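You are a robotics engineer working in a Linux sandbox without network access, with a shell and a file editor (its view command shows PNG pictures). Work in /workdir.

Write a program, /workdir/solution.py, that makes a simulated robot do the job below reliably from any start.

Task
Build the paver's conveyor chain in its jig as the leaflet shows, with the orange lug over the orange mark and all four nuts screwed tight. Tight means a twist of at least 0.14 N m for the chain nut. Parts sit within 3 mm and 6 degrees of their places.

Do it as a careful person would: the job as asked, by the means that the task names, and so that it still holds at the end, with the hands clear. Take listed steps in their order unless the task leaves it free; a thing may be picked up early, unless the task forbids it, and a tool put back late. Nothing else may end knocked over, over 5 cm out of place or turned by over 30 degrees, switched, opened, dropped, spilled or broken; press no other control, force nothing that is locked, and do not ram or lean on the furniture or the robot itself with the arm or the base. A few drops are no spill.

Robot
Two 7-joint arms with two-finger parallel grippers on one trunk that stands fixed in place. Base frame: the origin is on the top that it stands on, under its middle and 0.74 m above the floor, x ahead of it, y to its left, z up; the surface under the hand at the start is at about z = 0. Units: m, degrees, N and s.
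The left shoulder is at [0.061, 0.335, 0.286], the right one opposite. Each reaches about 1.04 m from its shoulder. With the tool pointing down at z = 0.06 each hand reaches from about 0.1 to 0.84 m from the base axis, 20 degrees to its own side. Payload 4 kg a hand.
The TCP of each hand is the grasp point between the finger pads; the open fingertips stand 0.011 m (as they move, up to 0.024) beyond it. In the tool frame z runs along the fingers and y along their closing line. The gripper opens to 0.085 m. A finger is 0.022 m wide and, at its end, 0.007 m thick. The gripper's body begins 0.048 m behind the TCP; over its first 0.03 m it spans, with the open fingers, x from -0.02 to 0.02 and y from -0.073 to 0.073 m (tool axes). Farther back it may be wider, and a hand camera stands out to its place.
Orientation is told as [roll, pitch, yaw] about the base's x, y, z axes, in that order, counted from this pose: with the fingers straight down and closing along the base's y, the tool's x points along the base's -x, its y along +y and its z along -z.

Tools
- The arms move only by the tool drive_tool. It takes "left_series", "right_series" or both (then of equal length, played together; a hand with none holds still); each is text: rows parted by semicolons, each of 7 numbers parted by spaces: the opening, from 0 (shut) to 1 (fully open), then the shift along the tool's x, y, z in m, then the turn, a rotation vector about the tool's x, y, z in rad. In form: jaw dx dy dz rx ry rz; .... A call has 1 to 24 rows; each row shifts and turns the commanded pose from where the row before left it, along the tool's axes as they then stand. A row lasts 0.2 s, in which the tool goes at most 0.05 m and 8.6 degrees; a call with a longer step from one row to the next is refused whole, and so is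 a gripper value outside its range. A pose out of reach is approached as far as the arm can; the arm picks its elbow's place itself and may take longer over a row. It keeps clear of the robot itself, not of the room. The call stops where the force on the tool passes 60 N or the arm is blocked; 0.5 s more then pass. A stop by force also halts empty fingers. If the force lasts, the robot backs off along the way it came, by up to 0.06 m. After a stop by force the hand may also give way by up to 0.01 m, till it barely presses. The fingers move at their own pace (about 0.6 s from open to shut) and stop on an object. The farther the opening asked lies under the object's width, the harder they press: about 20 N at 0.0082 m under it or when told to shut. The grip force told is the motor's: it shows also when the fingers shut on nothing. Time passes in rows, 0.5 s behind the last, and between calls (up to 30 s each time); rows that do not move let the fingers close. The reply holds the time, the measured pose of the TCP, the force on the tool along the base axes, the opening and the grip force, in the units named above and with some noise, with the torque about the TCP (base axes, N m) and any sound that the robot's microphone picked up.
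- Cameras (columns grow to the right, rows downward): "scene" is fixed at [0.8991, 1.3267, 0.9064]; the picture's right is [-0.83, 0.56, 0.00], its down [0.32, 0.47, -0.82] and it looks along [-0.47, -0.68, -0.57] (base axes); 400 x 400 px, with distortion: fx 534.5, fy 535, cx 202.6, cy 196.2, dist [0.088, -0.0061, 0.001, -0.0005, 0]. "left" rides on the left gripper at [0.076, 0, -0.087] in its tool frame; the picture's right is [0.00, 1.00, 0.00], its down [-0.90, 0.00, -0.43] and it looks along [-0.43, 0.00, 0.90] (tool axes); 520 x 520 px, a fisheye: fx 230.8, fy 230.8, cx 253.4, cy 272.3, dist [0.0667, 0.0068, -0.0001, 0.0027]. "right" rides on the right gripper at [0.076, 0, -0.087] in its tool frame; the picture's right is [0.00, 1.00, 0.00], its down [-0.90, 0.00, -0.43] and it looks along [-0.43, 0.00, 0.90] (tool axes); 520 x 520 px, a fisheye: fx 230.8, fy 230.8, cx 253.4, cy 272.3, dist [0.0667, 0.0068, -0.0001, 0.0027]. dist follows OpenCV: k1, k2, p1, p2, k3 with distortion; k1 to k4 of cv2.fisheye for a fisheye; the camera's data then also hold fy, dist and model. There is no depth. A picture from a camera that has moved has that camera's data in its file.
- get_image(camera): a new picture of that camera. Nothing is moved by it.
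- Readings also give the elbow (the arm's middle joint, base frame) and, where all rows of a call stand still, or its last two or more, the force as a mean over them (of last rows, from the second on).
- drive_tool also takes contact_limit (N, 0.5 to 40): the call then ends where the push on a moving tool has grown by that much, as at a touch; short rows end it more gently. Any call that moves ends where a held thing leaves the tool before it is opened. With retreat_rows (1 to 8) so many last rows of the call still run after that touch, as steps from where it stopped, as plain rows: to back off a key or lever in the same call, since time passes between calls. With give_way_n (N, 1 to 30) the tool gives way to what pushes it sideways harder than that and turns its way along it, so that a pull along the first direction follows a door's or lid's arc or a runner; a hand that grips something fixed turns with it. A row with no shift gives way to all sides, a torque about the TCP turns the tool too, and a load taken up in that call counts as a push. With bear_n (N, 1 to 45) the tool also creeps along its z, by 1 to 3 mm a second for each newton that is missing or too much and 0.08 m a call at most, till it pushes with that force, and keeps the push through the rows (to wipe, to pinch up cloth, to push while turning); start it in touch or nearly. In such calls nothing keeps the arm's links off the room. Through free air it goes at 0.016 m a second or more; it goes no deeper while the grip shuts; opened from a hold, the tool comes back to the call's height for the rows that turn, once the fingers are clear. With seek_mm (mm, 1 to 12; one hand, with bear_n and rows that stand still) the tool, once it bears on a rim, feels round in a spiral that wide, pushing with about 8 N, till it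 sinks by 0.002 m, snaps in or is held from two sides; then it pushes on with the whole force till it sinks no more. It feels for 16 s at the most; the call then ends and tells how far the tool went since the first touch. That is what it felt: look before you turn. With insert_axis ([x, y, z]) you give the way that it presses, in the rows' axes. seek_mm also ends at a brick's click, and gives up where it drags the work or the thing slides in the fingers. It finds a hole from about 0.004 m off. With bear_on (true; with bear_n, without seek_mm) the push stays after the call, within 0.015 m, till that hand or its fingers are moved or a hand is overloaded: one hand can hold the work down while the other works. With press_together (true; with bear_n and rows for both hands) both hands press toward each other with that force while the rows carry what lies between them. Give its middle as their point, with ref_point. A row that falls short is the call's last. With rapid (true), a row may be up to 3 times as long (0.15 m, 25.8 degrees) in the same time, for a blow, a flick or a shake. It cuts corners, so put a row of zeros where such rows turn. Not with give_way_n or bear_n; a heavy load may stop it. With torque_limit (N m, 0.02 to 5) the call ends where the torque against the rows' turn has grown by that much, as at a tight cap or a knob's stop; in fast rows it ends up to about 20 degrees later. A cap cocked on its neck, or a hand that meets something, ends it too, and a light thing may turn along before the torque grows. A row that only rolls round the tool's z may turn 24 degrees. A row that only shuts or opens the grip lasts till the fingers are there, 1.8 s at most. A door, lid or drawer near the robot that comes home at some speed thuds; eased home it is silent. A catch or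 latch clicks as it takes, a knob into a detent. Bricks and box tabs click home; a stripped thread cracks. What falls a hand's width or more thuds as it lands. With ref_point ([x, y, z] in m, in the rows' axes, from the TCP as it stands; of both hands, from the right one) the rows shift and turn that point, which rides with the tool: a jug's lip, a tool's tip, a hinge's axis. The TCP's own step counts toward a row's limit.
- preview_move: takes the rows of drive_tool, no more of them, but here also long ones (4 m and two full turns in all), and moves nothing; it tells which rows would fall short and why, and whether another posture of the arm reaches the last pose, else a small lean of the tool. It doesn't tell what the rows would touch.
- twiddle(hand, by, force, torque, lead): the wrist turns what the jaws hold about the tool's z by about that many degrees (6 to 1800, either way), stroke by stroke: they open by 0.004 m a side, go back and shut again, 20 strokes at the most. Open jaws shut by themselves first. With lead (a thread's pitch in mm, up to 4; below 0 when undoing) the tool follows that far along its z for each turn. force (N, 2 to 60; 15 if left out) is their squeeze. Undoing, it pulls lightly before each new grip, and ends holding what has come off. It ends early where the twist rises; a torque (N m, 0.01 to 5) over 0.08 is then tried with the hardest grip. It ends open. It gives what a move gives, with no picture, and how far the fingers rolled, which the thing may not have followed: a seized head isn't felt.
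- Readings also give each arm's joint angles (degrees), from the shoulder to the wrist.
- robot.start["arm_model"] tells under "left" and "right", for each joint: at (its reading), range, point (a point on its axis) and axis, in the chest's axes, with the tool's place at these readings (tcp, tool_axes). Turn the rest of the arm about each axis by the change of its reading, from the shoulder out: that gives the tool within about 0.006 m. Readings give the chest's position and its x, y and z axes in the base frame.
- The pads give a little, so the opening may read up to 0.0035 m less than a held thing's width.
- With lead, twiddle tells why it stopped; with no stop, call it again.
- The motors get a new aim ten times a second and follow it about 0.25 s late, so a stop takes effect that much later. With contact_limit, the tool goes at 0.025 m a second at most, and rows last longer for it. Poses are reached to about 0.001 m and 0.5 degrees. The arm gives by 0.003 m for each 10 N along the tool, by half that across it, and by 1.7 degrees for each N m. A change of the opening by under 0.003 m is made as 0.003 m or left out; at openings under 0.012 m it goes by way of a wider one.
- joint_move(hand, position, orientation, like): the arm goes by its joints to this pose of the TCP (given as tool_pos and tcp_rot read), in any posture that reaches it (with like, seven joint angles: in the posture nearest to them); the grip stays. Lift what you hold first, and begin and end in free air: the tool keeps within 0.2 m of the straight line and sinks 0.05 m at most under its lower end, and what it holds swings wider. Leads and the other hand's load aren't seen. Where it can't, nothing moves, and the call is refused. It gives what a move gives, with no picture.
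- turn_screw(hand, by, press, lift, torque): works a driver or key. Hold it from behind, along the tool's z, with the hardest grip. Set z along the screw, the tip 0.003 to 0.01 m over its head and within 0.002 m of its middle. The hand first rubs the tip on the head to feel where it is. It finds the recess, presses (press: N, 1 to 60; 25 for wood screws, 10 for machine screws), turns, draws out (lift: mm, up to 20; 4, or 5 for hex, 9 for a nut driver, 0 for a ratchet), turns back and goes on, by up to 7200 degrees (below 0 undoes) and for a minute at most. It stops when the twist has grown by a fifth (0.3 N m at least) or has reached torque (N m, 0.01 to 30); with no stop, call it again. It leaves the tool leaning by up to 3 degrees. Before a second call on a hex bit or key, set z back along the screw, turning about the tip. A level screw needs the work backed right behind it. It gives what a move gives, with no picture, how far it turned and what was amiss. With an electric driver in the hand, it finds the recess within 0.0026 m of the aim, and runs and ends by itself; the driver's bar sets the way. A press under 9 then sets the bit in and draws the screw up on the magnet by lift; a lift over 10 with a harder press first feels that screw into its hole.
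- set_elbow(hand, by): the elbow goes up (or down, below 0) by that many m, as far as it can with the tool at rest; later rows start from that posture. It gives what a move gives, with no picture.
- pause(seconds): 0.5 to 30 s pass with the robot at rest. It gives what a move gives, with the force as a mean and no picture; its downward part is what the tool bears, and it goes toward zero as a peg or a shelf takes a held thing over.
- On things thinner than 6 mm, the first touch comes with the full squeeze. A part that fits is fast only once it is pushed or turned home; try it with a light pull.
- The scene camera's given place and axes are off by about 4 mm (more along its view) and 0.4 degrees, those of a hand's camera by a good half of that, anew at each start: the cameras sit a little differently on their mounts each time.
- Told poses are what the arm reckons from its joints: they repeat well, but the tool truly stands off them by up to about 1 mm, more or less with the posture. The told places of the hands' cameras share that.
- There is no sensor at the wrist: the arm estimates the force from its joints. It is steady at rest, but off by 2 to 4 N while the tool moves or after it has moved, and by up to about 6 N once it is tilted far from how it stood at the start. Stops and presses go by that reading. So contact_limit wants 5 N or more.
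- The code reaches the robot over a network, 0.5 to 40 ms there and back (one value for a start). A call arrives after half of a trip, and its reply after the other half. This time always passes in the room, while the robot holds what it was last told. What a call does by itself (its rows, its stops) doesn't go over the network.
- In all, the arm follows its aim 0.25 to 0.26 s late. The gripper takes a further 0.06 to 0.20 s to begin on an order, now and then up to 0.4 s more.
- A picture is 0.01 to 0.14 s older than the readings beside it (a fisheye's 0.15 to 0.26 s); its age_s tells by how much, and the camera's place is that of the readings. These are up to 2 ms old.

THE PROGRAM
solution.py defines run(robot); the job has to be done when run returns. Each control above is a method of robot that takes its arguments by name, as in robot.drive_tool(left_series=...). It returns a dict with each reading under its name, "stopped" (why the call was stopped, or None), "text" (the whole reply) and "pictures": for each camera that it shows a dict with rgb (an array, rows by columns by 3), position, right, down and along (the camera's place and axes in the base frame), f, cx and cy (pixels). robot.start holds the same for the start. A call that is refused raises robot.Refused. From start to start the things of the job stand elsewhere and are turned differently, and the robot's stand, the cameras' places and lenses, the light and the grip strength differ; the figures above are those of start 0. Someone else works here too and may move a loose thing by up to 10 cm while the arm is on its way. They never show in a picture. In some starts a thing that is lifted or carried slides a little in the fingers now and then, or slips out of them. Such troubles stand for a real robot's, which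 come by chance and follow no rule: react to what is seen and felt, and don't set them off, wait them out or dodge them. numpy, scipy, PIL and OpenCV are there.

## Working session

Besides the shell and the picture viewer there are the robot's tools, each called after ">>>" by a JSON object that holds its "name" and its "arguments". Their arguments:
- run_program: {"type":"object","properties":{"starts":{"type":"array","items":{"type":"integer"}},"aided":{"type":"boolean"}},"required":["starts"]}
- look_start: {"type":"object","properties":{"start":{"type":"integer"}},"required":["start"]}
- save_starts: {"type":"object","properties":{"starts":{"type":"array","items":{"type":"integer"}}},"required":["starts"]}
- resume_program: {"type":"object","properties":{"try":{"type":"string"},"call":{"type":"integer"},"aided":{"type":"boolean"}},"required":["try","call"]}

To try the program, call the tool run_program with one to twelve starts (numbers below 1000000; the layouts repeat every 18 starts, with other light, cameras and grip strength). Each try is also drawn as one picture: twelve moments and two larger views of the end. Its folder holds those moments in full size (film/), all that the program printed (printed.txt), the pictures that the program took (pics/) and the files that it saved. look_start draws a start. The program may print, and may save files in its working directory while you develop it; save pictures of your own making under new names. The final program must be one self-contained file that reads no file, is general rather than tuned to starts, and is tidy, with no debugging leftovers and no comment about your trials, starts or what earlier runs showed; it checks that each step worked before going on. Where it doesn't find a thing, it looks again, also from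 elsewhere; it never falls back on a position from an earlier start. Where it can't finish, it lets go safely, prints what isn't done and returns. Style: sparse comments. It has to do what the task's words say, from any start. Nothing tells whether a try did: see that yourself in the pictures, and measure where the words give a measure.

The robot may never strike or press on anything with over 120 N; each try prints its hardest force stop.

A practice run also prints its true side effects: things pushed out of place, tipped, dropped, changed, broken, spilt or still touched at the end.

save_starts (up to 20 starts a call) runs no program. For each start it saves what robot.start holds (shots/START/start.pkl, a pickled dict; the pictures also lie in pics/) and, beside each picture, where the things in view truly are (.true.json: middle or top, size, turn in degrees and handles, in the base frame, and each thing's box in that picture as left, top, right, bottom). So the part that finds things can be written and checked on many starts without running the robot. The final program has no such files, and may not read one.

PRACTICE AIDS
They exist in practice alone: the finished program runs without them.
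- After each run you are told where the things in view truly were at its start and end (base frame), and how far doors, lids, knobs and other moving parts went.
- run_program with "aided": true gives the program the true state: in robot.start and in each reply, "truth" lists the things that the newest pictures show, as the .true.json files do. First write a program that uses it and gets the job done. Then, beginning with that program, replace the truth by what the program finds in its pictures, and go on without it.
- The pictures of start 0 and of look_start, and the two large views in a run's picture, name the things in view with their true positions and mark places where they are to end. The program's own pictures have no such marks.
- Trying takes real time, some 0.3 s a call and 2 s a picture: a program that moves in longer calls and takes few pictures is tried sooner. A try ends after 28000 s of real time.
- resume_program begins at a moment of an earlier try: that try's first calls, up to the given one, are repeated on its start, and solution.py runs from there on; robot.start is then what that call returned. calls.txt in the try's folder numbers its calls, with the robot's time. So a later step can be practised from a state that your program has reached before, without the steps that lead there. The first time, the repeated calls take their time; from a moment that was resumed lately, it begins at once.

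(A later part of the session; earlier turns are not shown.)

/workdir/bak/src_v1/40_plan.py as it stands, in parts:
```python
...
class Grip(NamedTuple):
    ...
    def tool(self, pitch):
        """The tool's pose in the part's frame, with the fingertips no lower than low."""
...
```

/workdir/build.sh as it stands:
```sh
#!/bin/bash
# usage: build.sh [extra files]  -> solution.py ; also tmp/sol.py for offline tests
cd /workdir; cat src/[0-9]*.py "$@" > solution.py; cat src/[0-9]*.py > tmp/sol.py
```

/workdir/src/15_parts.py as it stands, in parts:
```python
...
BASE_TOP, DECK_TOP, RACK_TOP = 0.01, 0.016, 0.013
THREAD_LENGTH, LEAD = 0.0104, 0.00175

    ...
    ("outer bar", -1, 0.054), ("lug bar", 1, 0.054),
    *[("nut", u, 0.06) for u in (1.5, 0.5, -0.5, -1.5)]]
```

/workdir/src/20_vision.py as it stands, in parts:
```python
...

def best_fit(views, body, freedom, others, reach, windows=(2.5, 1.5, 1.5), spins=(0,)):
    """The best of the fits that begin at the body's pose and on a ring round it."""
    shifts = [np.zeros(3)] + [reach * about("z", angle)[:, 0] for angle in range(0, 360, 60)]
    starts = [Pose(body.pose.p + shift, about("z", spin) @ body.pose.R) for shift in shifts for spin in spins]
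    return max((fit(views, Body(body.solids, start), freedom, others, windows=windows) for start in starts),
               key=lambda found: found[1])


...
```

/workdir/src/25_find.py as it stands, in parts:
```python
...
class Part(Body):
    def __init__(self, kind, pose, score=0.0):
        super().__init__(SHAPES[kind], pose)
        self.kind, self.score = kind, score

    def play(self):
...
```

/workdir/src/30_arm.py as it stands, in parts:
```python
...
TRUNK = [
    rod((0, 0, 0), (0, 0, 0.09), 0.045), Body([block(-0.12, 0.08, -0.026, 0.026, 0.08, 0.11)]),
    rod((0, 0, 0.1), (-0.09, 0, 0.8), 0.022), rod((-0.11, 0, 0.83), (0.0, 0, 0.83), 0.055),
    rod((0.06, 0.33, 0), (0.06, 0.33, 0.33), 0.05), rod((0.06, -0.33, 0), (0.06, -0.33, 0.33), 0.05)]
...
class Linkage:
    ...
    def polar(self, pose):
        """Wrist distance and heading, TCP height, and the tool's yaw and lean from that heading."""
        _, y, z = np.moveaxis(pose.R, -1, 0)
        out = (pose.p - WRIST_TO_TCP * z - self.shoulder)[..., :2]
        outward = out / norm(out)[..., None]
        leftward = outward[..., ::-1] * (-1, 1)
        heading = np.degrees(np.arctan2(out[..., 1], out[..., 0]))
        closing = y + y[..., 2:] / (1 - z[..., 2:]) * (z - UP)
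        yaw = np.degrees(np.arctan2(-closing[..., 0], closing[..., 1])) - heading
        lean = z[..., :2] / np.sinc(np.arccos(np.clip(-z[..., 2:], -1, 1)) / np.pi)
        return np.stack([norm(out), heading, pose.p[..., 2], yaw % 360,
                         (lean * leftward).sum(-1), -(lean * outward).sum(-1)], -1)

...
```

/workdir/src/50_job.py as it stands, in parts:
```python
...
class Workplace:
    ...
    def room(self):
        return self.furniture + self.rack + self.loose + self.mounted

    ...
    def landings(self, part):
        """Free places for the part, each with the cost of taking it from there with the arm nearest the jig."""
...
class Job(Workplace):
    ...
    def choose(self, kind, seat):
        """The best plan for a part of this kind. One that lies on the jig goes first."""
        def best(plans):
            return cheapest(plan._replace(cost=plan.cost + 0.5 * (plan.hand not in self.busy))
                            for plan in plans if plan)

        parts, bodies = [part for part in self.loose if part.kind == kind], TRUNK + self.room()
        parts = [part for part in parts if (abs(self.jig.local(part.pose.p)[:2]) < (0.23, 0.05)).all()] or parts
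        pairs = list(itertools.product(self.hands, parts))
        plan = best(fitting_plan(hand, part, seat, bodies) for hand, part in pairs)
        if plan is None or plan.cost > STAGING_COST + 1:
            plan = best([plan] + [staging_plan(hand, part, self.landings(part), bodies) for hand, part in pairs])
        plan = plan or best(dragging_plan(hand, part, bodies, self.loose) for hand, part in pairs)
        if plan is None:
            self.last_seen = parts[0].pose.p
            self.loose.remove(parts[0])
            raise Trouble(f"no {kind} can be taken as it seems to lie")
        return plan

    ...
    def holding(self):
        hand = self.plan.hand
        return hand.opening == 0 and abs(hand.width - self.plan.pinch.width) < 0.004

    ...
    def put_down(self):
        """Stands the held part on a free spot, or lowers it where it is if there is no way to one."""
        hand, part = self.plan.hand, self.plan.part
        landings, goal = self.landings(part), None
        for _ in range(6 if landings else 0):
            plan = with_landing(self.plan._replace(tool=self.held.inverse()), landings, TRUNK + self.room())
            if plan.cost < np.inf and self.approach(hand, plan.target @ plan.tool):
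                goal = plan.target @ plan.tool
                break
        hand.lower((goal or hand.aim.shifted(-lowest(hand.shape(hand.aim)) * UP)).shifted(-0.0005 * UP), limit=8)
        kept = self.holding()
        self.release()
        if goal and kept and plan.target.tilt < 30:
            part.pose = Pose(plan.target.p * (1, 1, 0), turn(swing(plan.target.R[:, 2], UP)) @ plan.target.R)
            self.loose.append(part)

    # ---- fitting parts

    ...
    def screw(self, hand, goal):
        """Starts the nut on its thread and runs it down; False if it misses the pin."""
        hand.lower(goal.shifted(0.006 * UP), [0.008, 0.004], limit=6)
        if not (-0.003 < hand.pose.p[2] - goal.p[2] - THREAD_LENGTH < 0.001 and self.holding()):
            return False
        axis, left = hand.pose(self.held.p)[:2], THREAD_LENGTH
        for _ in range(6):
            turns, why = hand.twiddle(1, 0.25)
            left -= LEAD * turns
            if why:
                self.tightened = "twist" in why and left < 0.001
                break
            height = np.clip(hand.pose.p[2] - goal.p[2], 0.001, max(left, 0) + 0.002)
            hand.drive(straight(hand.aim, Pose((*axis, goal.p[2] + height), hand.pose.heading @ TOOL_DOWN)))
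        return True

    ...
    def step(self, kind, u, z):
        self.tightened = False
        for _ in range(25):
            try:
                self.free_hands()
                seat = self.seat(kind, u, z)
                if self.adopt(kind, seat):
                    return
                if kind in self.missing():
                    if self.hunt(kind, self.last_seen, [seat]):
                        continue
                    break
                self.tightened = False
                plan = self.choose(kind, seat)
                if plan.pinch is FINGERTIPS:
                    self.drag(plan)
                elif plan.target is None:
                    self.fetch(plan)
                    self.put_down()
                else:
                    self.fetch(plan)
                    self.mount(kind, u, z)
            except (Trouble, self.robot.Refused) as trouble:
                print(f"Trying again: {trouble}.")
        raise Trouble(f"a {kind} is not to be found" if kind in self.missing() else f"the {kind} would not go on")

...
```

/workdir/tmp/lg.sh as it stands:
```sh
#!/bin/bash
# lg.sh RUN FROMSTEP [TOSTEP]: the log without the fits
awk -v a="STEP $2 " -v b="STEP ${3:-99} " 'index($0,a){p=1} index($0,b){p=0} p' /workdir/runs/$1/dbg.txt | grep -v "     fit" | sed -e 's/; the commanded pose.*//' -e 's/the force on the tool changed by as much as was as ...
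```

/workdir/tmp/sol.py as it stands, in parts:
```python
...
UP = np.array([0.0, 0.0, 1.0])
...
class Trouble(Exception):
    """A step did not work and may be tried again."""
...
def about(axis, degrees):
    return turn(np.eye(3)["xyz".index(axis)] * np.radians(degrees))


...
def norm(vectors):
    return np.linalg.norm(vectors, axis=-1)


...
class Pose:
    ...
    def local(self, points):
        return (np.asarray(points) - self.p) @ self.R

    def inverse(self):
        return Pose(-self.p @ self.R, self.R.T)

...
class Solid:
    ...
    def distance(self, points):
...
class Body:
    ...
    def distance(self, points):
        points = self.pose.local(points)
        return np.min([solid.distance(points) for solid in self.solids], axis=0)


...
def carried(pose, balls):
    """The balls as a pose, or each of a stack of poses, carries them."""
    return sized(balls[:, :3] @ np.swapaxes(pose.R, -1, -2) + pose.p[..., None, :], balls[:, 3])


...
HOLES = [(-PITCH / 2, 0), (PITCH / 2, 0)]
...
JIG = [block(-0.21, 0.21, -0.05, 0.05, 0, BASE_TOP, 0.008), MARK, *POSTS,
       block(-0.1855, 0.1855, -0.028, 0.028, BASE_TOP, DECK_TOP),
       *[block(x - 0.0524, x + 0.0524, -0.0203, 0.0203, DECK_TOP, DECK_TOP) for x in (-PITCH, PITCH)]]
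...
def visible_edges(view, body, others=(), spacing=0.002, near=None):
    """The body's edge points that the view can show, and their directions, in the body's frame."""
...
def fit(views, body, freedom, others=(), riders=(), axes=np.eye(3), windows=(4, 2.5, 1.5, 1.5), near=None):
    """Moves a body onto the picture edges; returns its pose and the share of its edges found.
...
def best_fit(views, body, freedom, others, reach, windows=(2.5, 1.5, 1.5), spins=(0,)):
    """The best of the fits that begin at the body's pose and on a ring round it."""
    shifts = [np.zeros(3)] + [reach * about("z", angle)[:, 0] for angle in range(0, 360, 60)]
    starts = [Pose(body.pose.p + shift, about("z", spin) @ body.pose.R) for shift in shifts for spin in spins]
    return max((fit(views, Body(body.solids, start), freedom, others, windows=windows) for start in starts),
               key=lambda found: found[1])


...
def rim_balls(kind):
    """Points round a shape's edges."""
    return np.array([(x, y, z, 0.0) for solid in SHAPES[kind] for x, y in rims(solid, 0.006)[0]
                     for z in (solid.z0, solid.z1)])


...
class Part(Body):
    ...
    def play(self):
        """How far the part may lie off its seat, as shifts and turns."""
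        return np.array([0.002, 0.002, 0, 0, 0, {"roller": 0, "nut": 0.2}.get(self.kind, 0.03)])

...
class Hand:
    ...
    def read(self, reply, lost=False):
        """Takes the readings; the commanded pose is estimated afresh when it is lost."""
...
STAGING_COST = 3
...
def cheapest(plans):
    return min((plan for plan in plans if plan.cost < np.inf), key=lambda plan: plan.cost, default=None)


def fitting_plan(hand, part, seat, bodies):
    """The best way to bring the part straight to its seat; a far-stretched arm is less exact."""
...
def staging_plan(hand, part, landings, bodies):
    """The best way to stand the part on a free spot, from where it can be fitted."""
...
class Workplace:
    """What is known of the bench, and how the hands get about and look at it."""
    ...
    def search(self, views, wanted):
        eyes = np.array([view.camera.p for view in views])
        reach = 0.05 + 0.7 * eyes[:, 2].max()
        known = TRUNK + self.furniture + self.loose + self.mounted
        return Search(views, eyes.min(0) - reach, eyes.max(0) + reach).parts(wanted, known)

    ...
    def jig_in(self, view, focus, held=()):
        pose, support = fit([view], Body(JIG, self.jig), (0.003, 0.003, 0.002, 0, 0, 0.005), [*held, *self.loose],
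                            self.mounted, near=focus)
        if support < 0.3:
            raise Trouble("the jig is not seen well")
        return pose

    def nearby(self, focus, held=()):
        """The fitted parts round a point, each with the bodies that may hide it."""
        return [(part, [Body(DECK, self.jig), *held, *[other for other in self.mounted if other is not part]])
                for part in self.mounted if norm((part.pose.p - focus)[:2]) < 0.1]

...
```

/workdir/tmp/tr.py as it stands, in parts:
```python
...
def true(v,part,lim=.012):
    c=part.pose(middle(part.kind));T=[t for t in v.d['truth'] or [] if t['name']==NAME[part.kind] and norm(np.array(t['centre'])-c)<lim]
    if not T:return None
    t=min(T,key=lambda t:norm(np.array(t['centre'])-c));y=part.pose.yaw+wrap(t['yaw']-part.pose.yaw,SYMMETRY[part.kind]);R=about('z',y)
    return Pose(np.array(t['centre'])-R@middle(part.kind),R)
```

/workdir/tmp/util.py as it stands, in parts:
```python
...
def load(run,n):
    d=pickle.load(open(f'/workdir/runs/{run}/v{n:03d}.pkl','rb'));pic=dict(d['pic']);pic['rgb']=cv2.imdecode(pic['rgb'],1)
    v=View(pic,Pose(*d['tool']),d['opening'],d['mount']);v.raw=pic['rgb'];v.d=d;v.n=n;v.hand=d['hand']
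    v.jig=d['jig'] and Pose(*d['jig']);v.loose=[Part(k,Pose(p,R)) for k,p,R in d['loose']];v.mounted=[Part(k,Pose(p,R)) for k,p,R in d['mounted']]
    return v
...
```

```bash
cd /workdir && grep -h "twiddle" runs/014_start36/dbg.txt | head -8 | cut -c1-700; echo; cat tmp/util.py tmp/tr.py tmp/t4.py; ls runs/014_start36 | head -20; grep -n "twiddle" runs/014_start36/calls.txt | head -3
```

```text
import sys,pickle,time;sys.path.insert(0,'/workdir/tmp')
from sol import *
np.set_printoptions(precision=2,suppress=True,linewidth=160)
def views_of(run,mount=None):
    log=pickle.load(open(f'/workdir/runs/{run}/log.pkl','rb'))
    out=[]
    for l in log:
        v=View(l[4],Pose(l[1],l[2]),l[3],mount[l[0]] if mount else np.zeros(6));v.hand=l[0];v.raw=l[4]['rgb'];out.append(v)
    return out
def draw(view,bodies,k=2,centre=None,hw=None,others=None,mask=False,spacing=.002):
    im=view.raw[...,::-1].copy()
    if mask:
        for m,c in((view.fingers,(0,0,255)),(view.frame,(255,0,0))):
            cv2.drawContours(im,cv2.findContours(m,cv2.RETR_LIST,cv2.CHAIN_APPROX_NONE)[0],-1,c,1)
    if centre is None: c=np.array([260,260.]);hw=260
    else: c=view.project(np.array(centre))
    n=int(2*hw*k)
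    im=cv2.warpAffine(im,np.array([[k,0,n/2-c[0]*k],[0,k,n/2-c[1]*k]]),(n,n),flags=cv2.INTER_CUBIC)
    for b in bodies:
        pts,_=visible_edges(view,b,[o for o in (others if others is not None else bodies) if o is not b],spacing)
        if len(pts)==0:continue
        for p in (view.project(b.pose(pts))-c)*k+n/2: cv2.circle(im,(int(p[0]*8),int(p[1]*8)),6,(0,255,0),-1,cv2.LINE_AA,3)
    return im
def sheet(ims,cols,path='/workdir/tmp/a.png'):
    ims=list(ims)
    while len(ims)%cols: ims.append(np.zeros_like(ims[0]))
    cv2.imwrite(path,np.vstack([np.hstack(ims[r:r+cols]) for r in range(0,len(ims),cols)]))
def load(run,n):
    d=pickle.load(open(f'/workdir/runs/{run}/v{n:03d}.pkl','rb'));pic=dict(d['pic']);pic['rgb']=cv2.imdecode(pic['rgb'],1)
    v=View(pic,Pose(*d['tool']),d['opening'],d['mount']);v.raw=pic['rgb'];v.d=d;v.n=n;v.hand=d['hand']
    v.jig=d['jig'] and Pose(*d['jig']);v.loose=[Part(k,Pose(p,R)) for k,p,R in d['loose']];v.mounted=[Part(k,Pose(p,R)) for k,p,R in d['mounted']]
    return v
def fits(run,n):
    return [(k,Pose(*a),Pose(*b),s) for m,k,a,b,s in pickle.load(open(f'/workdir/runs/{run}/fits.pkl','rb')) if m==n]
from util import *
import glob
NAME={'pin link':'pin link','bushed link':'bushed link','roller':'chain roller','inner bar':'inner side bar','outer bar':'outer side bar','lug bar':'slat lug bar','nut':'chain nut'}
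def true(v,part,lim=.012):
    c=part.pose(middle(part.kind));T=[t for t in v.d['truth'] or [] if t['name']==NAME[part.kind] and norm(np.array(t['centre'])-c)<lim]
    if not T:return None
    t=min(T,key=lambda t:norm(np.array(t['centre'])-c));y=part.pose.yaw+wrap(t['yaw']-part.pose.yaw,SYMMETRY[part.kind]);R=about('z',y)
    return Pose(np.array(t['centre'])-R@middle(part.kind),R)
from tr import *
import re
# errors of the link estimates (as stored at each view), relative to the jig, against truth
for run in sys.argv[1:]:
    fs=sorted(glob.glob(f'/workdir/runs/{run}/v*.pkl'));last=None
    print(run,{t['name'] for t in load(run,10).d['truth']}-set(NAME.values()))
    class V:pass
    seen={}
    for f in fs:
        d=pickle.load(open(f,'rb'))
        if not d['mounted']:continue
        v=V();v.d=d;jig=Pose(*d['jig']);row=[]
        for i,(k,p,R) in enumerate(d['mounted'][:5]):
            m=Part(k,Pose(p,R));t=true(v,m)
            if t:seen[i]=t
            t=seen.get(i)
            if t:row+=[jig.local(m.pose((*h,0)))[:2]-level(.3506,.2158,0,45).local(t((*h,0)))[:2] for h in sorted(HOLES,key=lambda h:jig.local(m.pose((*h,0)))[0])]
        k=len(d['mounted'])
        if k!=last:print(k,f[-7:-4],' '.join('%4.1f,%4.1f%s'%(*(r*1e3),' |'*(i%2)) for i,r in enumerate(row)))
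        last=k
calls.txt
dbg.txt
film
film.png
fits.pkl
pics
printed.txt
solution.py
states.pkl
v001.pkl
v002.pkl
v003.pkl
v004.pkl
v005.pkl
v006.pkl
v007.pkl
v008.pkl
v009.pkl
v010.pkl
v011.pkl
```

```bash
cd /workdir && W=170 tmp/lg.sh 016_start50 0 | grep -n "STEP\|plan\|TROUBLE\|DROP\|PUT" | tail -60
```

```text
55: 207.1  plan left [545.17 531.28  18.83] tilt 102 cost 7.0 pitch 80 pinch 0  STAGING
60: 222.9   TROUBLE in fetch : lifting the pin link was stopped (stopped in row 3 (left hand): the held thing left the tool
67: 238.1  plan left [517.24 505.64  18.83] tilt 102 cost 7.0 pitch 80 pinch 0  STAGING
75: 264.7  PUT DOWN pin link [433.37 512.62   0.  ]
76: 264.7  plan left [433.37 512.62   0.  ] tilt 0 cost 0.6 pitch 0 pinch 0  
92: 299.5 STEP 2 bushed link 0 0.016 call 228
93: 299.5  plan left [464.02 634.5   -0.  ] tilt 0 cost 0.8 pitch 0 pinch 0  
98: 313.2   TROUBLE in fetch : lifting the bushed link was stopped (stopped in row 3 (left hand): the held thing left the tool
105: 325.6  plan left [461.63 635.86  -0.  ] tilt 0 cost 0.8 pitch 0 pinch 0  
111: 345.5   TROUBLE in travel : the left arm was stopped on its way: stopped in row 10 (left hand): the held thing left the tool
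118: 357.5  plan left [389.95 425.31  -0.  ] tilt 0 cost 0.8 pitch 0 pinch 0  
123: 373.8   FORCED DROP bushed link [389.9 425.6 114.4]
125: 373.8   TROUBLE in fetch : lifting the bushed link was stopped (dropped)
132: 386.2  plan left [388.69 424.76  -0.  ] tilt 0 cost 0.8 pitch 0 pinch 0  
137: 403.7   FORCED DROP bushed link [387.8 424.3 113.1]
139: 403.7   TROUBLE in fetch : lifting the bushed link was stopped (dropped)
146: 416.1  plan left [388.2  423.35  -0.  ] tilt 0 cost 0.8 pitch 0 pinch 0  
162: 456.3 STEP 3 bushed link 2 0.016 call 341
163: 456.3  plan left [183.18 436.57   0.  ] tilt 0 cost 4.9 pitch 40 pinch 0  STAGING
168: 473.4   FORCED DROP bushed link [188.7 431.1 116.3]
170: 473.4   TROUBLE in fetch : lifting the bushed link was stopped (dropped)
177: 485.7  plan left [181.58 434.53  -0.  ] tilt 0 cost 4.9 pitch 40 pinch 0  STAGING
185: 514.4  PUT DOWN bushed link [349.24 456.48   0.  ]
186: 514.4  plan left [349.24 456.48   0.  ] tilt 0 cost 3.3 pitch 0 pinch 0  STAGING
191: 526.3   FORCED DROP bushed link [346.6 454.8 114.2]
193: 526.3   TROUBLE in fetch : lifting the bushed link was stopped (dropped)
200: 539.5  plan left [346.58 454.96  -0.  ] tilt 0 cost 3.3 pitch 0 pinch 0  STAGING
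208: 564.6  PUT DOWN bushed link [349.24 456.48   0.  ]
209: 564.6  plan left [349.24 456.48   0.  ] tilt 0 cost 3.3 pitch 0 pinch 0  STAGING
217: 582.0  PUT DOWN bushed link [349.24 456.48   0.  ]
218: 582.0  plan left [349.24 456.48   0.  ] tilt 0 cost 3.3 pitch 0 pinch 0  STAGING
224: 592.9   TROUBLE in travel : the left arm was stopped on its way: stopped in row 1 (left hand): the held thing left the tool
231: 606.1  plan left [337.66 481.89  18.92] tilt 104 cost 7.5 pitch 60 pinch 1  STAGING
237: 631.8   TROUBLE in travel : the left arm was stopped on its way: stopped in row 18 (left hand): the held thing left the tool
244: 644.0  plan left [484.7  259.52  25.22] tilt 101 cost 8.3 pitch 70 pinch 1  STAGING
249: 666.9   FORCED DROP bushed link [461.3 302.5 132.8]
251: 666.9   TROUBLE in fetch : lifting the bushed link was stopped (dropped)
258: 680.6  plan left [296.19 451.84  18.92] tilt 104 cost 8.7 pitch 50 pinch 1  STAGING
266: 712.0  PUT DOWN bushed link [349.24 456.48   0.  ]
267: 712.0  plan left [349.24 456.48   0.  ] tilt 0 cost 3.4 pitch 0 pinch 0  STAGING
269: 716.9   TROUBLE in fetch : the bushed link has moved
270: 716.9  plan left [343.48 453.36   0.  ] tilt 0 cost 3.4 pitch 0 pinch 0  STAGING
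278: 736.9  PUT DOWN bushed link [349.24 456.48   0.  ]
279: 736.9  plan left [349.24 456.48   0.  ] tilt 0 cost 3.3 pitch 0 pinch 0  STAGING
287: 755.7  PUT DOWN bushed link [349.24 456.48   0.  ]
288: 755.7  plan left [349.24 456.48   0.  ] tilt 0 cost 3.3 pitch 0 pinch 0  STAGING
296: 773.0  PUT DOWN bushed link [349.24 456.48   0.  ]
297: 773.0  plan left [349.24 456.48   0.  ] tilt 0 cost 3.3 pitch 0 pinch 0  STAGING
305: 790.2  PUT DOWN bushed link [349.24 456.48   0.  ]
306: 790.2  plan left [349.24 456.48   0.  ] tilt 0 cost 3.3 pitch 0 pinch 0  STAGING
314: 807.5  PUT DOWN bushed link [349.24 456.48   0.  ]
315: 807.5  plan left [349.24 456.48   0.  ] tilt 0 cost 3.3 pitch 0 pinch 0  STAGING
323: 824.7  PUT DOWN bushed link [349.24 456.48   0.  ]
324: 824.7  plan left [349.24 456.48   0.  ] tilt 0 cost 3.3 pitch 0 pinch 0  STAGING
332: 841.5  PUT DOWN bushed link [349.24 456.48   0.  ]
333: 841.5  plan left [349.24 456.48   0.  ] tilt 0 cost 3.3 pitch 0 pinch 0  STAGING
338: 850.6   TROUBLE in fetch : lifting the bushed link was stopped (stopped in row 3 (left hand): the held thing left the tool
345: 864.0  plan left [367.89 415.    -0.  ] tilt 0 cost 3.3 pitch 0 pinch 0  STAGING
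354: 888.4  PUT DOWN bushed link [349.24 456.48   0.  ]
355: 888.4   TROUBLE in step : the bushed link would not go on
```

```bash
cd /workdir && grep -h "twiddle" runs/*/dbg.txt | tail -4 | cut -c1-900; echo ---; grep -h -i "rolled" runs/014_start36/* 2>/dev/null | head -3 | cut -c1-600; grep -h "twiddle" runs/014_start36/calls.txt | head -3 | cut -c1-600; tail -30 runs/014_start36/dbg.txt | cut -c1-400
```

```text
1166.7     twiddle {'hand': 'left', 'by': 1800, 'torque': 0.25, 'lead': 1.75} [0.3286, 0.1934, 0.0873] [-0.4, -1.2, 16.7] 0.0291 the twist at the wrist rose to the torque asked for | ['fingers rolled: 296.0', 'strokes: 4', 'stopped: the twist at the wrist rose to the torque asked for']
1520.0     twiddle {'hand': 'left', 'by': 1800, 'torque': 0.25, 'lead': 1.75} [0.2828, 0.1486, 0.0897] [0.3, 0.8, -95.1] 0.0291 None | ['fingers rolled: 950.0', 'strokes: 6']
1589.7     twiddle {'hand': 'left', 'by': 1800, 'torque': 0.25, 'lead': 1.75} [0.2825, 0.1482, 0.0856] [0.7, 0.0, -95.5] 0.0291 None | ['fingers rolled: 900.0', 'strokes: 6']
1627.1     twiddle {'hand': 'left', 'by': 1800, 'torque': 0.25, 'lead': 1.75} [0.2826, 0.1485, 0.0847] [0.2, -0.9, -1.0] 0.0291 the twist at the wrist rose to the torque asked for | ['fingers rolled: 296.0', 'strokes: 4', 'stopped: the twist at the wrist rose to the torque asked for']
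---
 663.7     drive 2 z 113.2 miss [0.4  0.4  0.13] [ 0.07  0.07 -0.02] F [ 1.   0.3 -0.5] w 72.8 
 663.7  HUNT lug bar [375.7 351.6  77.3]
 666.8   look 86 left [375.2 351.7 150. ] w 85.3 call 480
 671.0   look 87 left [375.4 351.6 149.9] w 85.3 call 484
 675.2   look 88 left [375.4 351.4 150.1] w 85.3 call 488
 675.2      fit nut [256.66 377.96  -0.  ] [-0.24 -2.06  0.  ] [-0.  0.  1.] 0.81
 675.2      fit nut [335.97 340.27  -0.09] [-1.3   0.78  0.06] [ 0.17  0.44 -1.92] 0.77
 675.2    stray lug bar [375.7 351.6  77.3] [86, 87, 88] (array([380.77, 345.68,  -0.  ]), 'tilt 0', 'score 1.13')
 675.2   TROUBLE in choose : no lug bar can be taken as it lies
 675.2   TROUBLE in choose : no lug bar can be taken as it lies
 675.2   TROUBLE in choose : no lug bar can be taken as it lies
 675.2   TROUBLE in choose : no lug bar can be taken as it lies
 675.2   TROUBLE in choose : no lug bar can be taken as it lies
 675.2   TROUBLE in choose : no lug bar can be taken as it lies
 675.2   TROUBLE in choose : no lug bar can be taken as it lies
 675.2   TROUBLE in choose : no lug bar can be taken as it lies
 675.2   TROUBLE in choose : no lug bar can be taken as it lies
 675.2   TROUBLE in choose : no lug bar can be taken as it lies
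 675.2   TROUBLE in choose : no lug bar can be taken as it lies
 675.2   TROUBLE in choose : no lug bar can be taken as it lies
 675.2   TROUBLE in choose : no lug bar can be taken as it lies
 675.2   TROUBLE in choose : no lug bar can be taken as it lies
 675.2   TROUBLE in choose : no lug bar can be taken as it lies
 675.2   TROUBLE in choose : no lug bar can be taken as it lies
 675.2   TROUBLE in choose : no lug bar can be taken as it lies
 675.2   TROUBLE in choose : no lug bar can be taken as it lies
 675.2   TROUBLE in choose : no lug bar can be taken as it lies
 675.2   TROUBLE in choose : no lug bar can be taken as it lies
 675.2   TROUBLE in step : the lug bar would not go on
 691.3 END real 861
```

```bash
cd /workdir && ./build.sh && cat > tmp/ins1.py <<'E'
from tr import *
import re
# every inspect: local fit vs best_fit against truth for links
rows=[]
for run in sorted(glob.glob('/workdir/runs/016_*')):
    run=run.split('/')[-1];L=open(f'/workdir/runs/{run}/dbg.txt').read().split('\n')
    for i,l in enumerate(L):
        if l.endswith(' inspect'):
            ns=[]
            for m in L[i+1:i+14]:
                g=re.search(r'look (\d+)',m)
                if g:ns.append(int(g[1]))
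                if 'fit' in m:break
            if len(ns)<2:continue
            vs=[load(run,n) for n in ns];v=vs[-1];w=Workplace.__new__(Workplace);w.jig,w.loose,w.mounted=v.jig,v.loose,v.mounted
            focus=v.tool.p
            for x in vs:x.camera=w.jig@w.jig_in(x,focus).inverse()@x.camera
            for part,others in w.nearby(focus):
                if 'link' not in part.kind:continue
                t=next(filter(None,(true(x,part) for x in vs)),None)
                if not t:continue
                err=lambda p:max(norm((p((*h,0))-t((*h,0)))[:2]) for h in HOLES)*1e3
                a,sa=fit(vs,part,part.play(),others,windows=(2.5,1.5,1.5))
                b,sb=best_fit(vs,part,part.play(),others,.0015)
                n=sum(len(visible_edges(x,part,others)[0]) for x in vs)
                print(run[-2:],ns[0],len(v.mounted),part.kind[:3],'n',n,'was %.1f local %.1f (%.2f) best %.1f (%.2f)'%(err(part.pose),err(a),sa,err(b),sb),flush=True)
E
python tmp/ins1.py > tmp/ins1.txt; awk '$3>5' tmp/ins1.txt; echo; awk '$3<=5' tmp/ins1.txt | head -40
```

```text
45 131 15 pin n 471 was 3.1 local 1.6 (0.50) best 2.1 (0.53)
45 131 15 bus n 567 was 2.7 local 2.8 (0.44) best 2.8 (0.44)
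45 131 15 bus n 798 was 1.8 local 2.1 (0.49) best 2.9 (0.50)
45 145 17 pin n 322 was 1.5 local 1.4 (0.69) best 1.4 (0.69)
45 145 17 pin n 257 was 1.6 local 1.2 (0.54) best 2.1 (0.62)
45 145 17 bus n 193 was 2.7 local 1.8 (0.75) best 1.7 (0.77)
45 145 17 bus n 437 was 1.9 local 2.0 (0.64) best 4.3 (0.68)
45 153 18 pin n 273 was 1.0 local 1.2 (0.55) best 1.5 (0.60)
45 153 18 pin n 351 was 2.3 local 1.3 (0.63) best 1.7 (0.65)
45 153 18 bus n 217 was 1.0 local 1.4 (0.69) best 1.9 (0.79)
45 153 18 bus n 458 was 1.6 local 1.6 (0.65) best 2.8 (0.68)

45 38 2 pin n 816 was 1.3 local 1.2 (0.49) best 1.1 (0.49)
45 38 2 pin n 764 was 1.2 local 1.6 (0.47) best 1.7 (0.51)
45 44 3 pin n 577 was 1.0 local 0.9 (0.44) best 2.2 (0.48)
45 50 4 pin n 667 was 1.2 local 0.7 (0.49) best 1.0 (0.50)
46 38 2 pin n 820 was 1.3 local 1.6 (0.61) best 1.6 (0.61)
46 38 2 pin n 754 was 2.4 local 2.6 (0.60) best 2.6 (0.60)
46 44 3 pin n 568 was 2.5 local 2.4 (0.51) best 2.7 (0.53)
46 50 4 pin n 663 was 1.6 local 1.6 (0.60) best 1.6 (0.60)
47 34 2 pin n 817 was 2.2 local 2.2 (0.64) best 2.2 (0.66)
47 34 2 pin n 787 was 1.0 local 1.1 (0.61) best 1.1 (0.61)
47 52 3 pin n 572 was 2.1 local 1.9 (0.52) best 1.9 (0.52)
47 75 4 pin n 663 was 1.9 local 1.9 (0.58) best 2.0 (0.60)
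48 47 2 pin n 818 was 1.1 local 1.0 (0.71) best 1.0 (0.71)
48 47 2 pin n 750 was 1.0 local 1.1 (0.63) best 1.0 (0.64)
48 53 3 pin n 571 was 1.0 local 0.7 (0.63) best 0.7 (0.63)
48 59 4 pin n 662 was 1.7 local 1.6 (0.67) best 1.6 (0.67)
49 39 2 pin n 817 was 1.8 local 1.9 (0.62) best 1.8 (0.62)
49 39 2 pin n 766 was 2.1 local 2.2 (0.54) best 2.3 (0.54)
49 46 3 pin n 563 was 1.2 local 1.5 (0.51) best 2.2 (0.55)
49 56 4 pin n 662 was 1.5 local 1.3 (0.55) best 1.5 (0.56)
50 64 2 pin n 820 was 0.1 local 0.2 (0.70) best 0.3 (0.70)
50 64 2 pin n 773 was 1.1 local 1.1 (0.68) best 1.0 (0.68)
```

```bash
cd /workdir && python - <<'E'
import sys;sys.path.insert(0,'tmp')
from util import *
import glob
f=sorted(glob.glob('runs/016_start50/v*.pkl'))[-1];v=load('016_start50',int(f[-7:-4]))
for p in v.loose:
    r=v.jig.local(carried(p.pose,rim_balls(p.kind))[:,:3])*(1,1,0)+.005*UP
    print(p.kind,v.jig.local(p.pose.p)*1e3,round(p.pose.tilt),round(JIG[0].distance(r).min()*1e3))
print()
for r in sorted(glob.glob('runs/01[246]_*')):
    S=pickle.load(open(r+'/states.pkl','rb'))[0];jig=Pose(*S['jig'])
    d=sorted((round(JIG[0].distance(jig.local(carried(Pose(p,R),rim_balls(k))[:,:3])*(1,1,0)+.005*UP).min()*1e3),k) for k,p,R in S['loose'])
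    print(r[5:],d[:2],end=' ')
E
```

```text
lug bar [-296.4   134.19   12.95] 0 86
inner bar [-163.83  123.42   12.95] 0 23
inner bar [-33.01 134.62  12.95] 0 35
inner bar [-89.58 133.19  12.95] 0 33
outer bar [-231.    134.86   12.95] 0 41
roller [ -19.69 -107.8    -0.05] 0 42
roller [-285.91   35.18   -0.05] 0 60
roller [-226.35 -117.27   -0.05] 0 55
roller [-158.8  -101.09   -0.05] 0 35
roller [-273.28 -183.51   -0.05] 0 135
roller [-287.26  -56.21   -0.05] 0 62
nut [ 180.27 -105.68   -0.05] 0 47
nut [ 120.65 -108.78   -0.05] 0 49
nut [319.23 -51.94  -0.05] 0 101
nut [ 85.33 104.97  -0.05] 0 46
bushed link [125.3  -62.5   24.81] 102 -5
bushed link [153.81 127.5   -0.05] 0 40

012_start18 [(10, 'nut'), (22, 'nut')] 012_start20 [(29, 'pin link'), (30, 'nut')] 012_start21 [(11, 'roller'), (18, 'nut')] 012_start24 [(16, 'nut'), (22, 'inner bar')] 012_start25 [(5, 'roller'), (13, 'roller')] 012_start26 [(14, 'pin link'), (27, 'outer bar')] 012_start27 [(5, 'nut'), (30, 'bushed link')] 012_start28 [(27, 'roller'), (31, 'roller')] 012_start29 [(28, 'roller'), (34, 'inner bar')] 012_start32 [(20, 'pin link'), (21, 'bushed link')] 014_start36 [(9, 'nut'), (23, 'bushed link')] 014_start37 [(17, 'nut'), (20, 'pin link')] 014_start38 [(28, 'pin link'), (29, 'nut')] 014_start39 [(11, 'roller'), (18, 'nut')] 014_start40 [(14, 'pin link'), (26, 'roller')] 014_start41 [(15, 'roller'), (22, 'nut')] 014_start42 [(18, 'nut'), (20, 'roller')] 014_start43 [(6, 'roller'), (13, 'roller')] 014_start44 [(15, 'pin link'), (26, 'outer bar')] 016_start45 [(4, 'nut'), (31, 'bushed link')] 016_start46 [(28, 'roller'), (32, 'roller')] 016_start47 [(27, 'roller'), (36, 'inner bar')] 016_start48 [(12, 'roller'), (35, 'inner bar')] 016_start49 [(5, 'nut'), (11, 'roller')] 016_start50 [(21, 'bushed link'),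 (22, 'pin link')] 
```

```bash
cd /workdir && grep -n -A14 "look 142" runs/016_start45/dbg.txt | cut -c1-170; for r in 012 014; do for d in runs/${r}_*; do echo -n "${d#runs/}: "; awk '/STEP 16 /{p=1} p' $d/dbg.txt | grep -c "held"; done; done | tr '\n' ' '; ls tmp/*.py | tr '\n' ' '
```

```text
1155:1042.2   look 142 left [510.1 469.  113. ] w 33.2 call 758
1156-1042.2      fit nut [509.89 469.01  -0.  ] [0.27 0.04 0.  ] [-0.   -0.   -0.69] 0.59
1157-1042.2      fit best 1 nut [509.89 469.01  -0.  ] [ 3.39 -0.19  0.  ] [-0.    0.   -1.51] 0.63
1158-1046.9     drive 6 z 26.3 miss [-0.7   0.12 -0.32] [0.1  0.1  0.02] F [1.5 0.3 2.2] w 33.2 
1159-1048.0     jaws 0 w 18.8 30.2 F [1.6 0.4 2.4]
1160-1049.2     drive 3 z 116.0 miss [-0.26 -0.1   0.88] [ 0.08 -0.02  0.02] F [ 0.8 -0.4 -0.2] w 18.8 
1161-1052.3   look 143 left [319.7 219.3 116.3] w 18.8 call 765
1162-1052.3      fit nut [320.43 218.96  90.3 ] [-2.48  0.22 -0.  ] [-0.    0.01  1.86] 0.68
1163-1052.3    held [-3.32  0.22  0.33] [0.1  0.11 1.84]
1164-1052.3      fit jig [348.19 214.7    0.46] [ 1.2  -0.72  0.06] [-0.    0.    0.14] 0.66
1165-1052.3      fit pin link [395.52 259.46  10.52] [0.05 0.1  0.  ] [-0.    0.   -0.03] 0.49
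1166-1052.3      fit pin link [304.86 169.76  10.52] [ 0.11 -0.06 -0.  ] [ 0.    0.   -0.03] 0.51
1167-1052.3      fit bushed link [349.41 213.82  16.52] [-0.04 -0.13  0.  ] [-0.   -0.   -0.04] 0.96
1168-1052.3      fit bushed link [439.17 303.68  16.52] [ 0.12 -0.   -0.  ] [-0.   -0.   -0.03] 0.76
1169-1052.3      fit roller [418.4  282.83  22.52] [-0.   -0.04  0.  ] [ 0. -0. -0.] 0.30
012_start18: 0 012_start20: 0 012_start21: 0 012_start24: 0 012_start25: 0 012_start26: 0 012_start27: 0 012_start28: 0 012_start29: 0 012_start32: 0 014_start36: 0 014_start37: 4 014_start38: 4 014_start39: 4 014_start40: 6 014_start41: 7 014_start42: 18 014_start43: 4 014_start44: 28 tmp/cal1.py tmp/cal2.py tmp/cam.py tmp/col.py tmp/drag1.py tmp/drag2.py tmp/fake.py tmp/fp.py tmp/held.py tmp/heldstat.py tmp/ins1.py tmp/k.py tmp/lay.py tmp/ms1.py tmp/peg1.py tmp/peg2.py tmp/resume.py tmp/s1.py tmp/show.py tmp/sol.py tmp/t1.py tmp/t10.py tmp/t11.py tmp/t12.py tmp/t2.py tmp/t3.py tmp/t4.py tmp/t5.py tmp/t6.py tmp/t7.py tmp/t8.py tmp/t9.py tmp/tr.py tmp/util.py tmp/v1.py tmp/v2.py 
```

```bash
cd /workdir && python - <<'E'
import re
def sub(f,a,b):
    s=open(f).read();assert s.count(a)==1,(f,a,s.count(a));open(f,'w').write(s.replace(a,b))
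sub('src/20_vision.py','''def best_fit(views, body, freedom, others, reach, windows=(2.5, 1.5, 1.5), spins=(0,)):
    """The best of the fits that begin at the body's pose and on a ring round it."""
    shifts = [np.zeros(3)] + [reach * about("z", angle)[:, 0] for angle in range(0, 360, 60)]
    starts = [Pose(body.pose.p + shift, about("z", spin) @ body.pose.R) for shift in shifts for spin in spins]
    return max((fit(views, Body(body.solids, start), freedom, others, windows=windows) for start in starts),
               key=lambda found: found[1])
''','''def best_fit(views, body, freedom, others, reach, spins=(0,)):
    """The fit from the body's place, unless one that begins on a ring round it is clearly better."""
    def best(shifts):
        starts = [Pose(body.pose.p + shift, about("z", spin) @ body.pose.R) for shift in shifts for spin in spins]
        return max((fit(views, Body(body.solids, start), freedom, others, windows=(2.5, 1.5, 1.5))
                    for start in starts), key=lambda found: found[1])

    near, far = best([0]), best([reach * about("z", angle)[:, 0] for angle in range(0, 360, 60)])
    return far if far[1] > near[1] + 0.12 else near
''')
sub('src/30_arm.py','(1 - z[..., 2:]) * (z - UP)','np.maximum(1 - z[..., 2:], 1e-9) * (z - UP)')
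sub('src/25_find.py','''        self.kind, self.score = kind, score
''','''        self.kind, self.score, self.staged = kind, score, False
''')
sub('src/50_job.py','''        """The best plan for a part of this kind. One that lies on the jig goes first."""
        def best(plans):
            return cheapest(plan._replace(cost=plan.cost + 0.5 * (plan.hand not in self.busy))
                            for plan in plans if plan)

        parts, bodies = [part for part in self.loose if part.kind == kind], TRUNK + self.room()
        parts = [part for part in parts if (abs(self.jig.local(part.pose.p)[:2]) < (0.23, 0.05)).all()] or parts
        pairs = list(itertools.product(self.hands, parts))
        plan = best(fitting_plan(hand, part, seat, bodies) for hand, part in pairs)
        if plan is None or plan.cost > STAGING_COST + 1:
            plan = best([plan] + [staging_plan(hand, part, self.landings(part), bodies) for hand, part in pairs])
''','''        """The best plan for a part of this kind. Whatever lies in the way is taken first."""
        def best(plans):
            return cheapest(plan._replace(cost=plan.cost + 0.5 * (plan.hand not in self.busy))
                            for plan in plans if plan)

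        def in_the_way(part):
            outline = self.jig.local(carried(part.pose, rim_balls(part.kind))[:, :3]) * (1, 1, 0)
            return JIG[0].distance(outline + BASE_TOP / 2 * UP).min() < (0.01 if part.kind == kind else -0.004)

        parts = list(filter(in_the_way, self.loose)) or [part for part in self.loose if part.kind == kind]
        pairs, bodies = list(itertools.product(self.hands, parts)), TRUNK + self.room()
        plan = best(fitting_plan(hand, part, seat, bodies) for hand, part in pairs if part.kind == kind)
        if plan is None or (plan.cost > STAGING_COST + 1 and not plan.part.staged):
            plan = best([plan] + [staging_plan(hand, part, self.landings(part), bodies) for hand, part in pairs])
''')
sub('src/50_job.py','''            raise Trouble(f"no {kind} can be taken as it seems to lie")''','''            raise Trouble(f"the {parts[0].kind} can't be taken as it seems to lie")''')
sub('src/50_job.py','''            self.loose.append(part)

    # ---- fitting parts''','''            part.staged = True
            self.loose.append(part)

    # ---- fitting parts''')
sub('src/50_job.py','''        if not (-0.003 < hand.pose.p[2] - goal.p[2] - THREAD_LENGTH < 0.001 and self.holding()):
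            return False
        axis, left = hand.pose(self.held.p)[:2], THREAD_LENGTH
''','''        (*axis, bottom), left = hand.pose(self.held.p), THREAD_LENGTH
        if not (-0.003 < bottom - NUT_SEAT - THREAD_LENGTH < 0.001 and self.holding()):
            return False
''')
sub('src/50_job.py','for _ in range(25):','for _ in range(40):')
sub('src/15_parts.py','THREAD_LENGTH, LEAD = 0.0104, 0.00175','NUT_SEAT, THREAD_LENGTH, LEAD = 0.06, 0.0104, 0.00175')
sub('src/15_parts.py','("nut", u, 0.06)','("nut", u, NUT_SEAT)')
E
./build.sh dev/dbg.py
```

```text
(no output)
```

>>> {"name": "run_program", "arguments": {"starts": [51]}}

```text
start 51: the program ran to its end; ended at 1471 s after 597 calls; force stops 0; side effects: none; picture: runs/017_start51/film.png
truly, at the start (base frame, m): pin link middle [0.522, 0.419, 0.032], turned -80.0 degrees; pin link middle [0.474, 0.555, 0.032], turned 106.0 degrees; bushed link middle [0.203, 0.447, 0.019], turned -69.0 degrees; inner side bar middle [0.231, 0.288, 0.016], turned -45.0 degrees; bushed link middle [0.317, 0.409, 0.019], turned 54.0 degrees; inner side bar middle [0.182, 0.239, 0.016], turned -43.0 degrees; bushed link middle [0.633, 0.549, 0.019], turned 155.0 degrees; inner side bar middle [0.138, 0.195, 0.016], turned -45.0 degrees; chain roller middle [0.102, -0.094, 0.013], turned 105.0 degrees; chain roller middle [0.405, 0.131, 0.013], turned 71.0 degrees; chain roller middle [0.0, 0.185, 0.013], turned 97.0 degrees; chain roller middle [0.367, 0.058, 0.013], turned 175.0 degrees; chain roller middle [0.189, -0.018, 0.013], turned -37.0 degrees; chain roller middle [0.24, -0.076, 0.013], turned -64.0 degrees; outer side bar middle [0.091, 0.148, 0.016], turned -45.0 degrees;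 slat lug bar middle [0.037, 0.093, 0.016], turned -45.0 degrees
truly, at the end (base frame, m): pin link middle [0.395, 0.261, 0.042], turned -135.0 degrees; pin link middle [0.306, 0.171, 0.042], turned 44.0 degrees; bushed link middle [0.26, 0.126, 0.035], turned -135.0 degrees; inner side bar middle [0.44, 0.305, 0.05], turned 45.0 degrees; bushed link middle [0.35, 0.216, 0.035], turned 45.0 degrees; inner side bar middle [0.261, 0.126, 0.05], turned 45.0 degrees; bushed link middle [0.44, 0.306, 0.035], turned -135.0 degrees; inner side bar middle [0.351, 0.216, 0.05], turned 45.0 degrees; chain roller middle [0.328, 0.193, 0.035], turned -120.0 degrees; chain roller middle [0.463, 0.328, 0.035], turned 142.0 degrees; chain roller middle [0.238, 0.104, 0.035], turned 40.0 degrees; chain roller middle [0.283, 0.149, 0.035], turned 174.0 degrees; chain roller middle [0.417, 0.283, 0.035], turned 80.0 degrees; chain roller middle [0.373, 0.238, 0.035], turned 42.0 degrees; outer side bar middle [0.305, 0.171, 0.057], turned -135.0 degrees; slat lug bar middle [0.387, 0.269, 0.057], turned -135.0 degrees
Trying again: the bushed link does not go on.
Trying again: the roller is not in the fingers.
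The chain is built and its nuts are tight.
```

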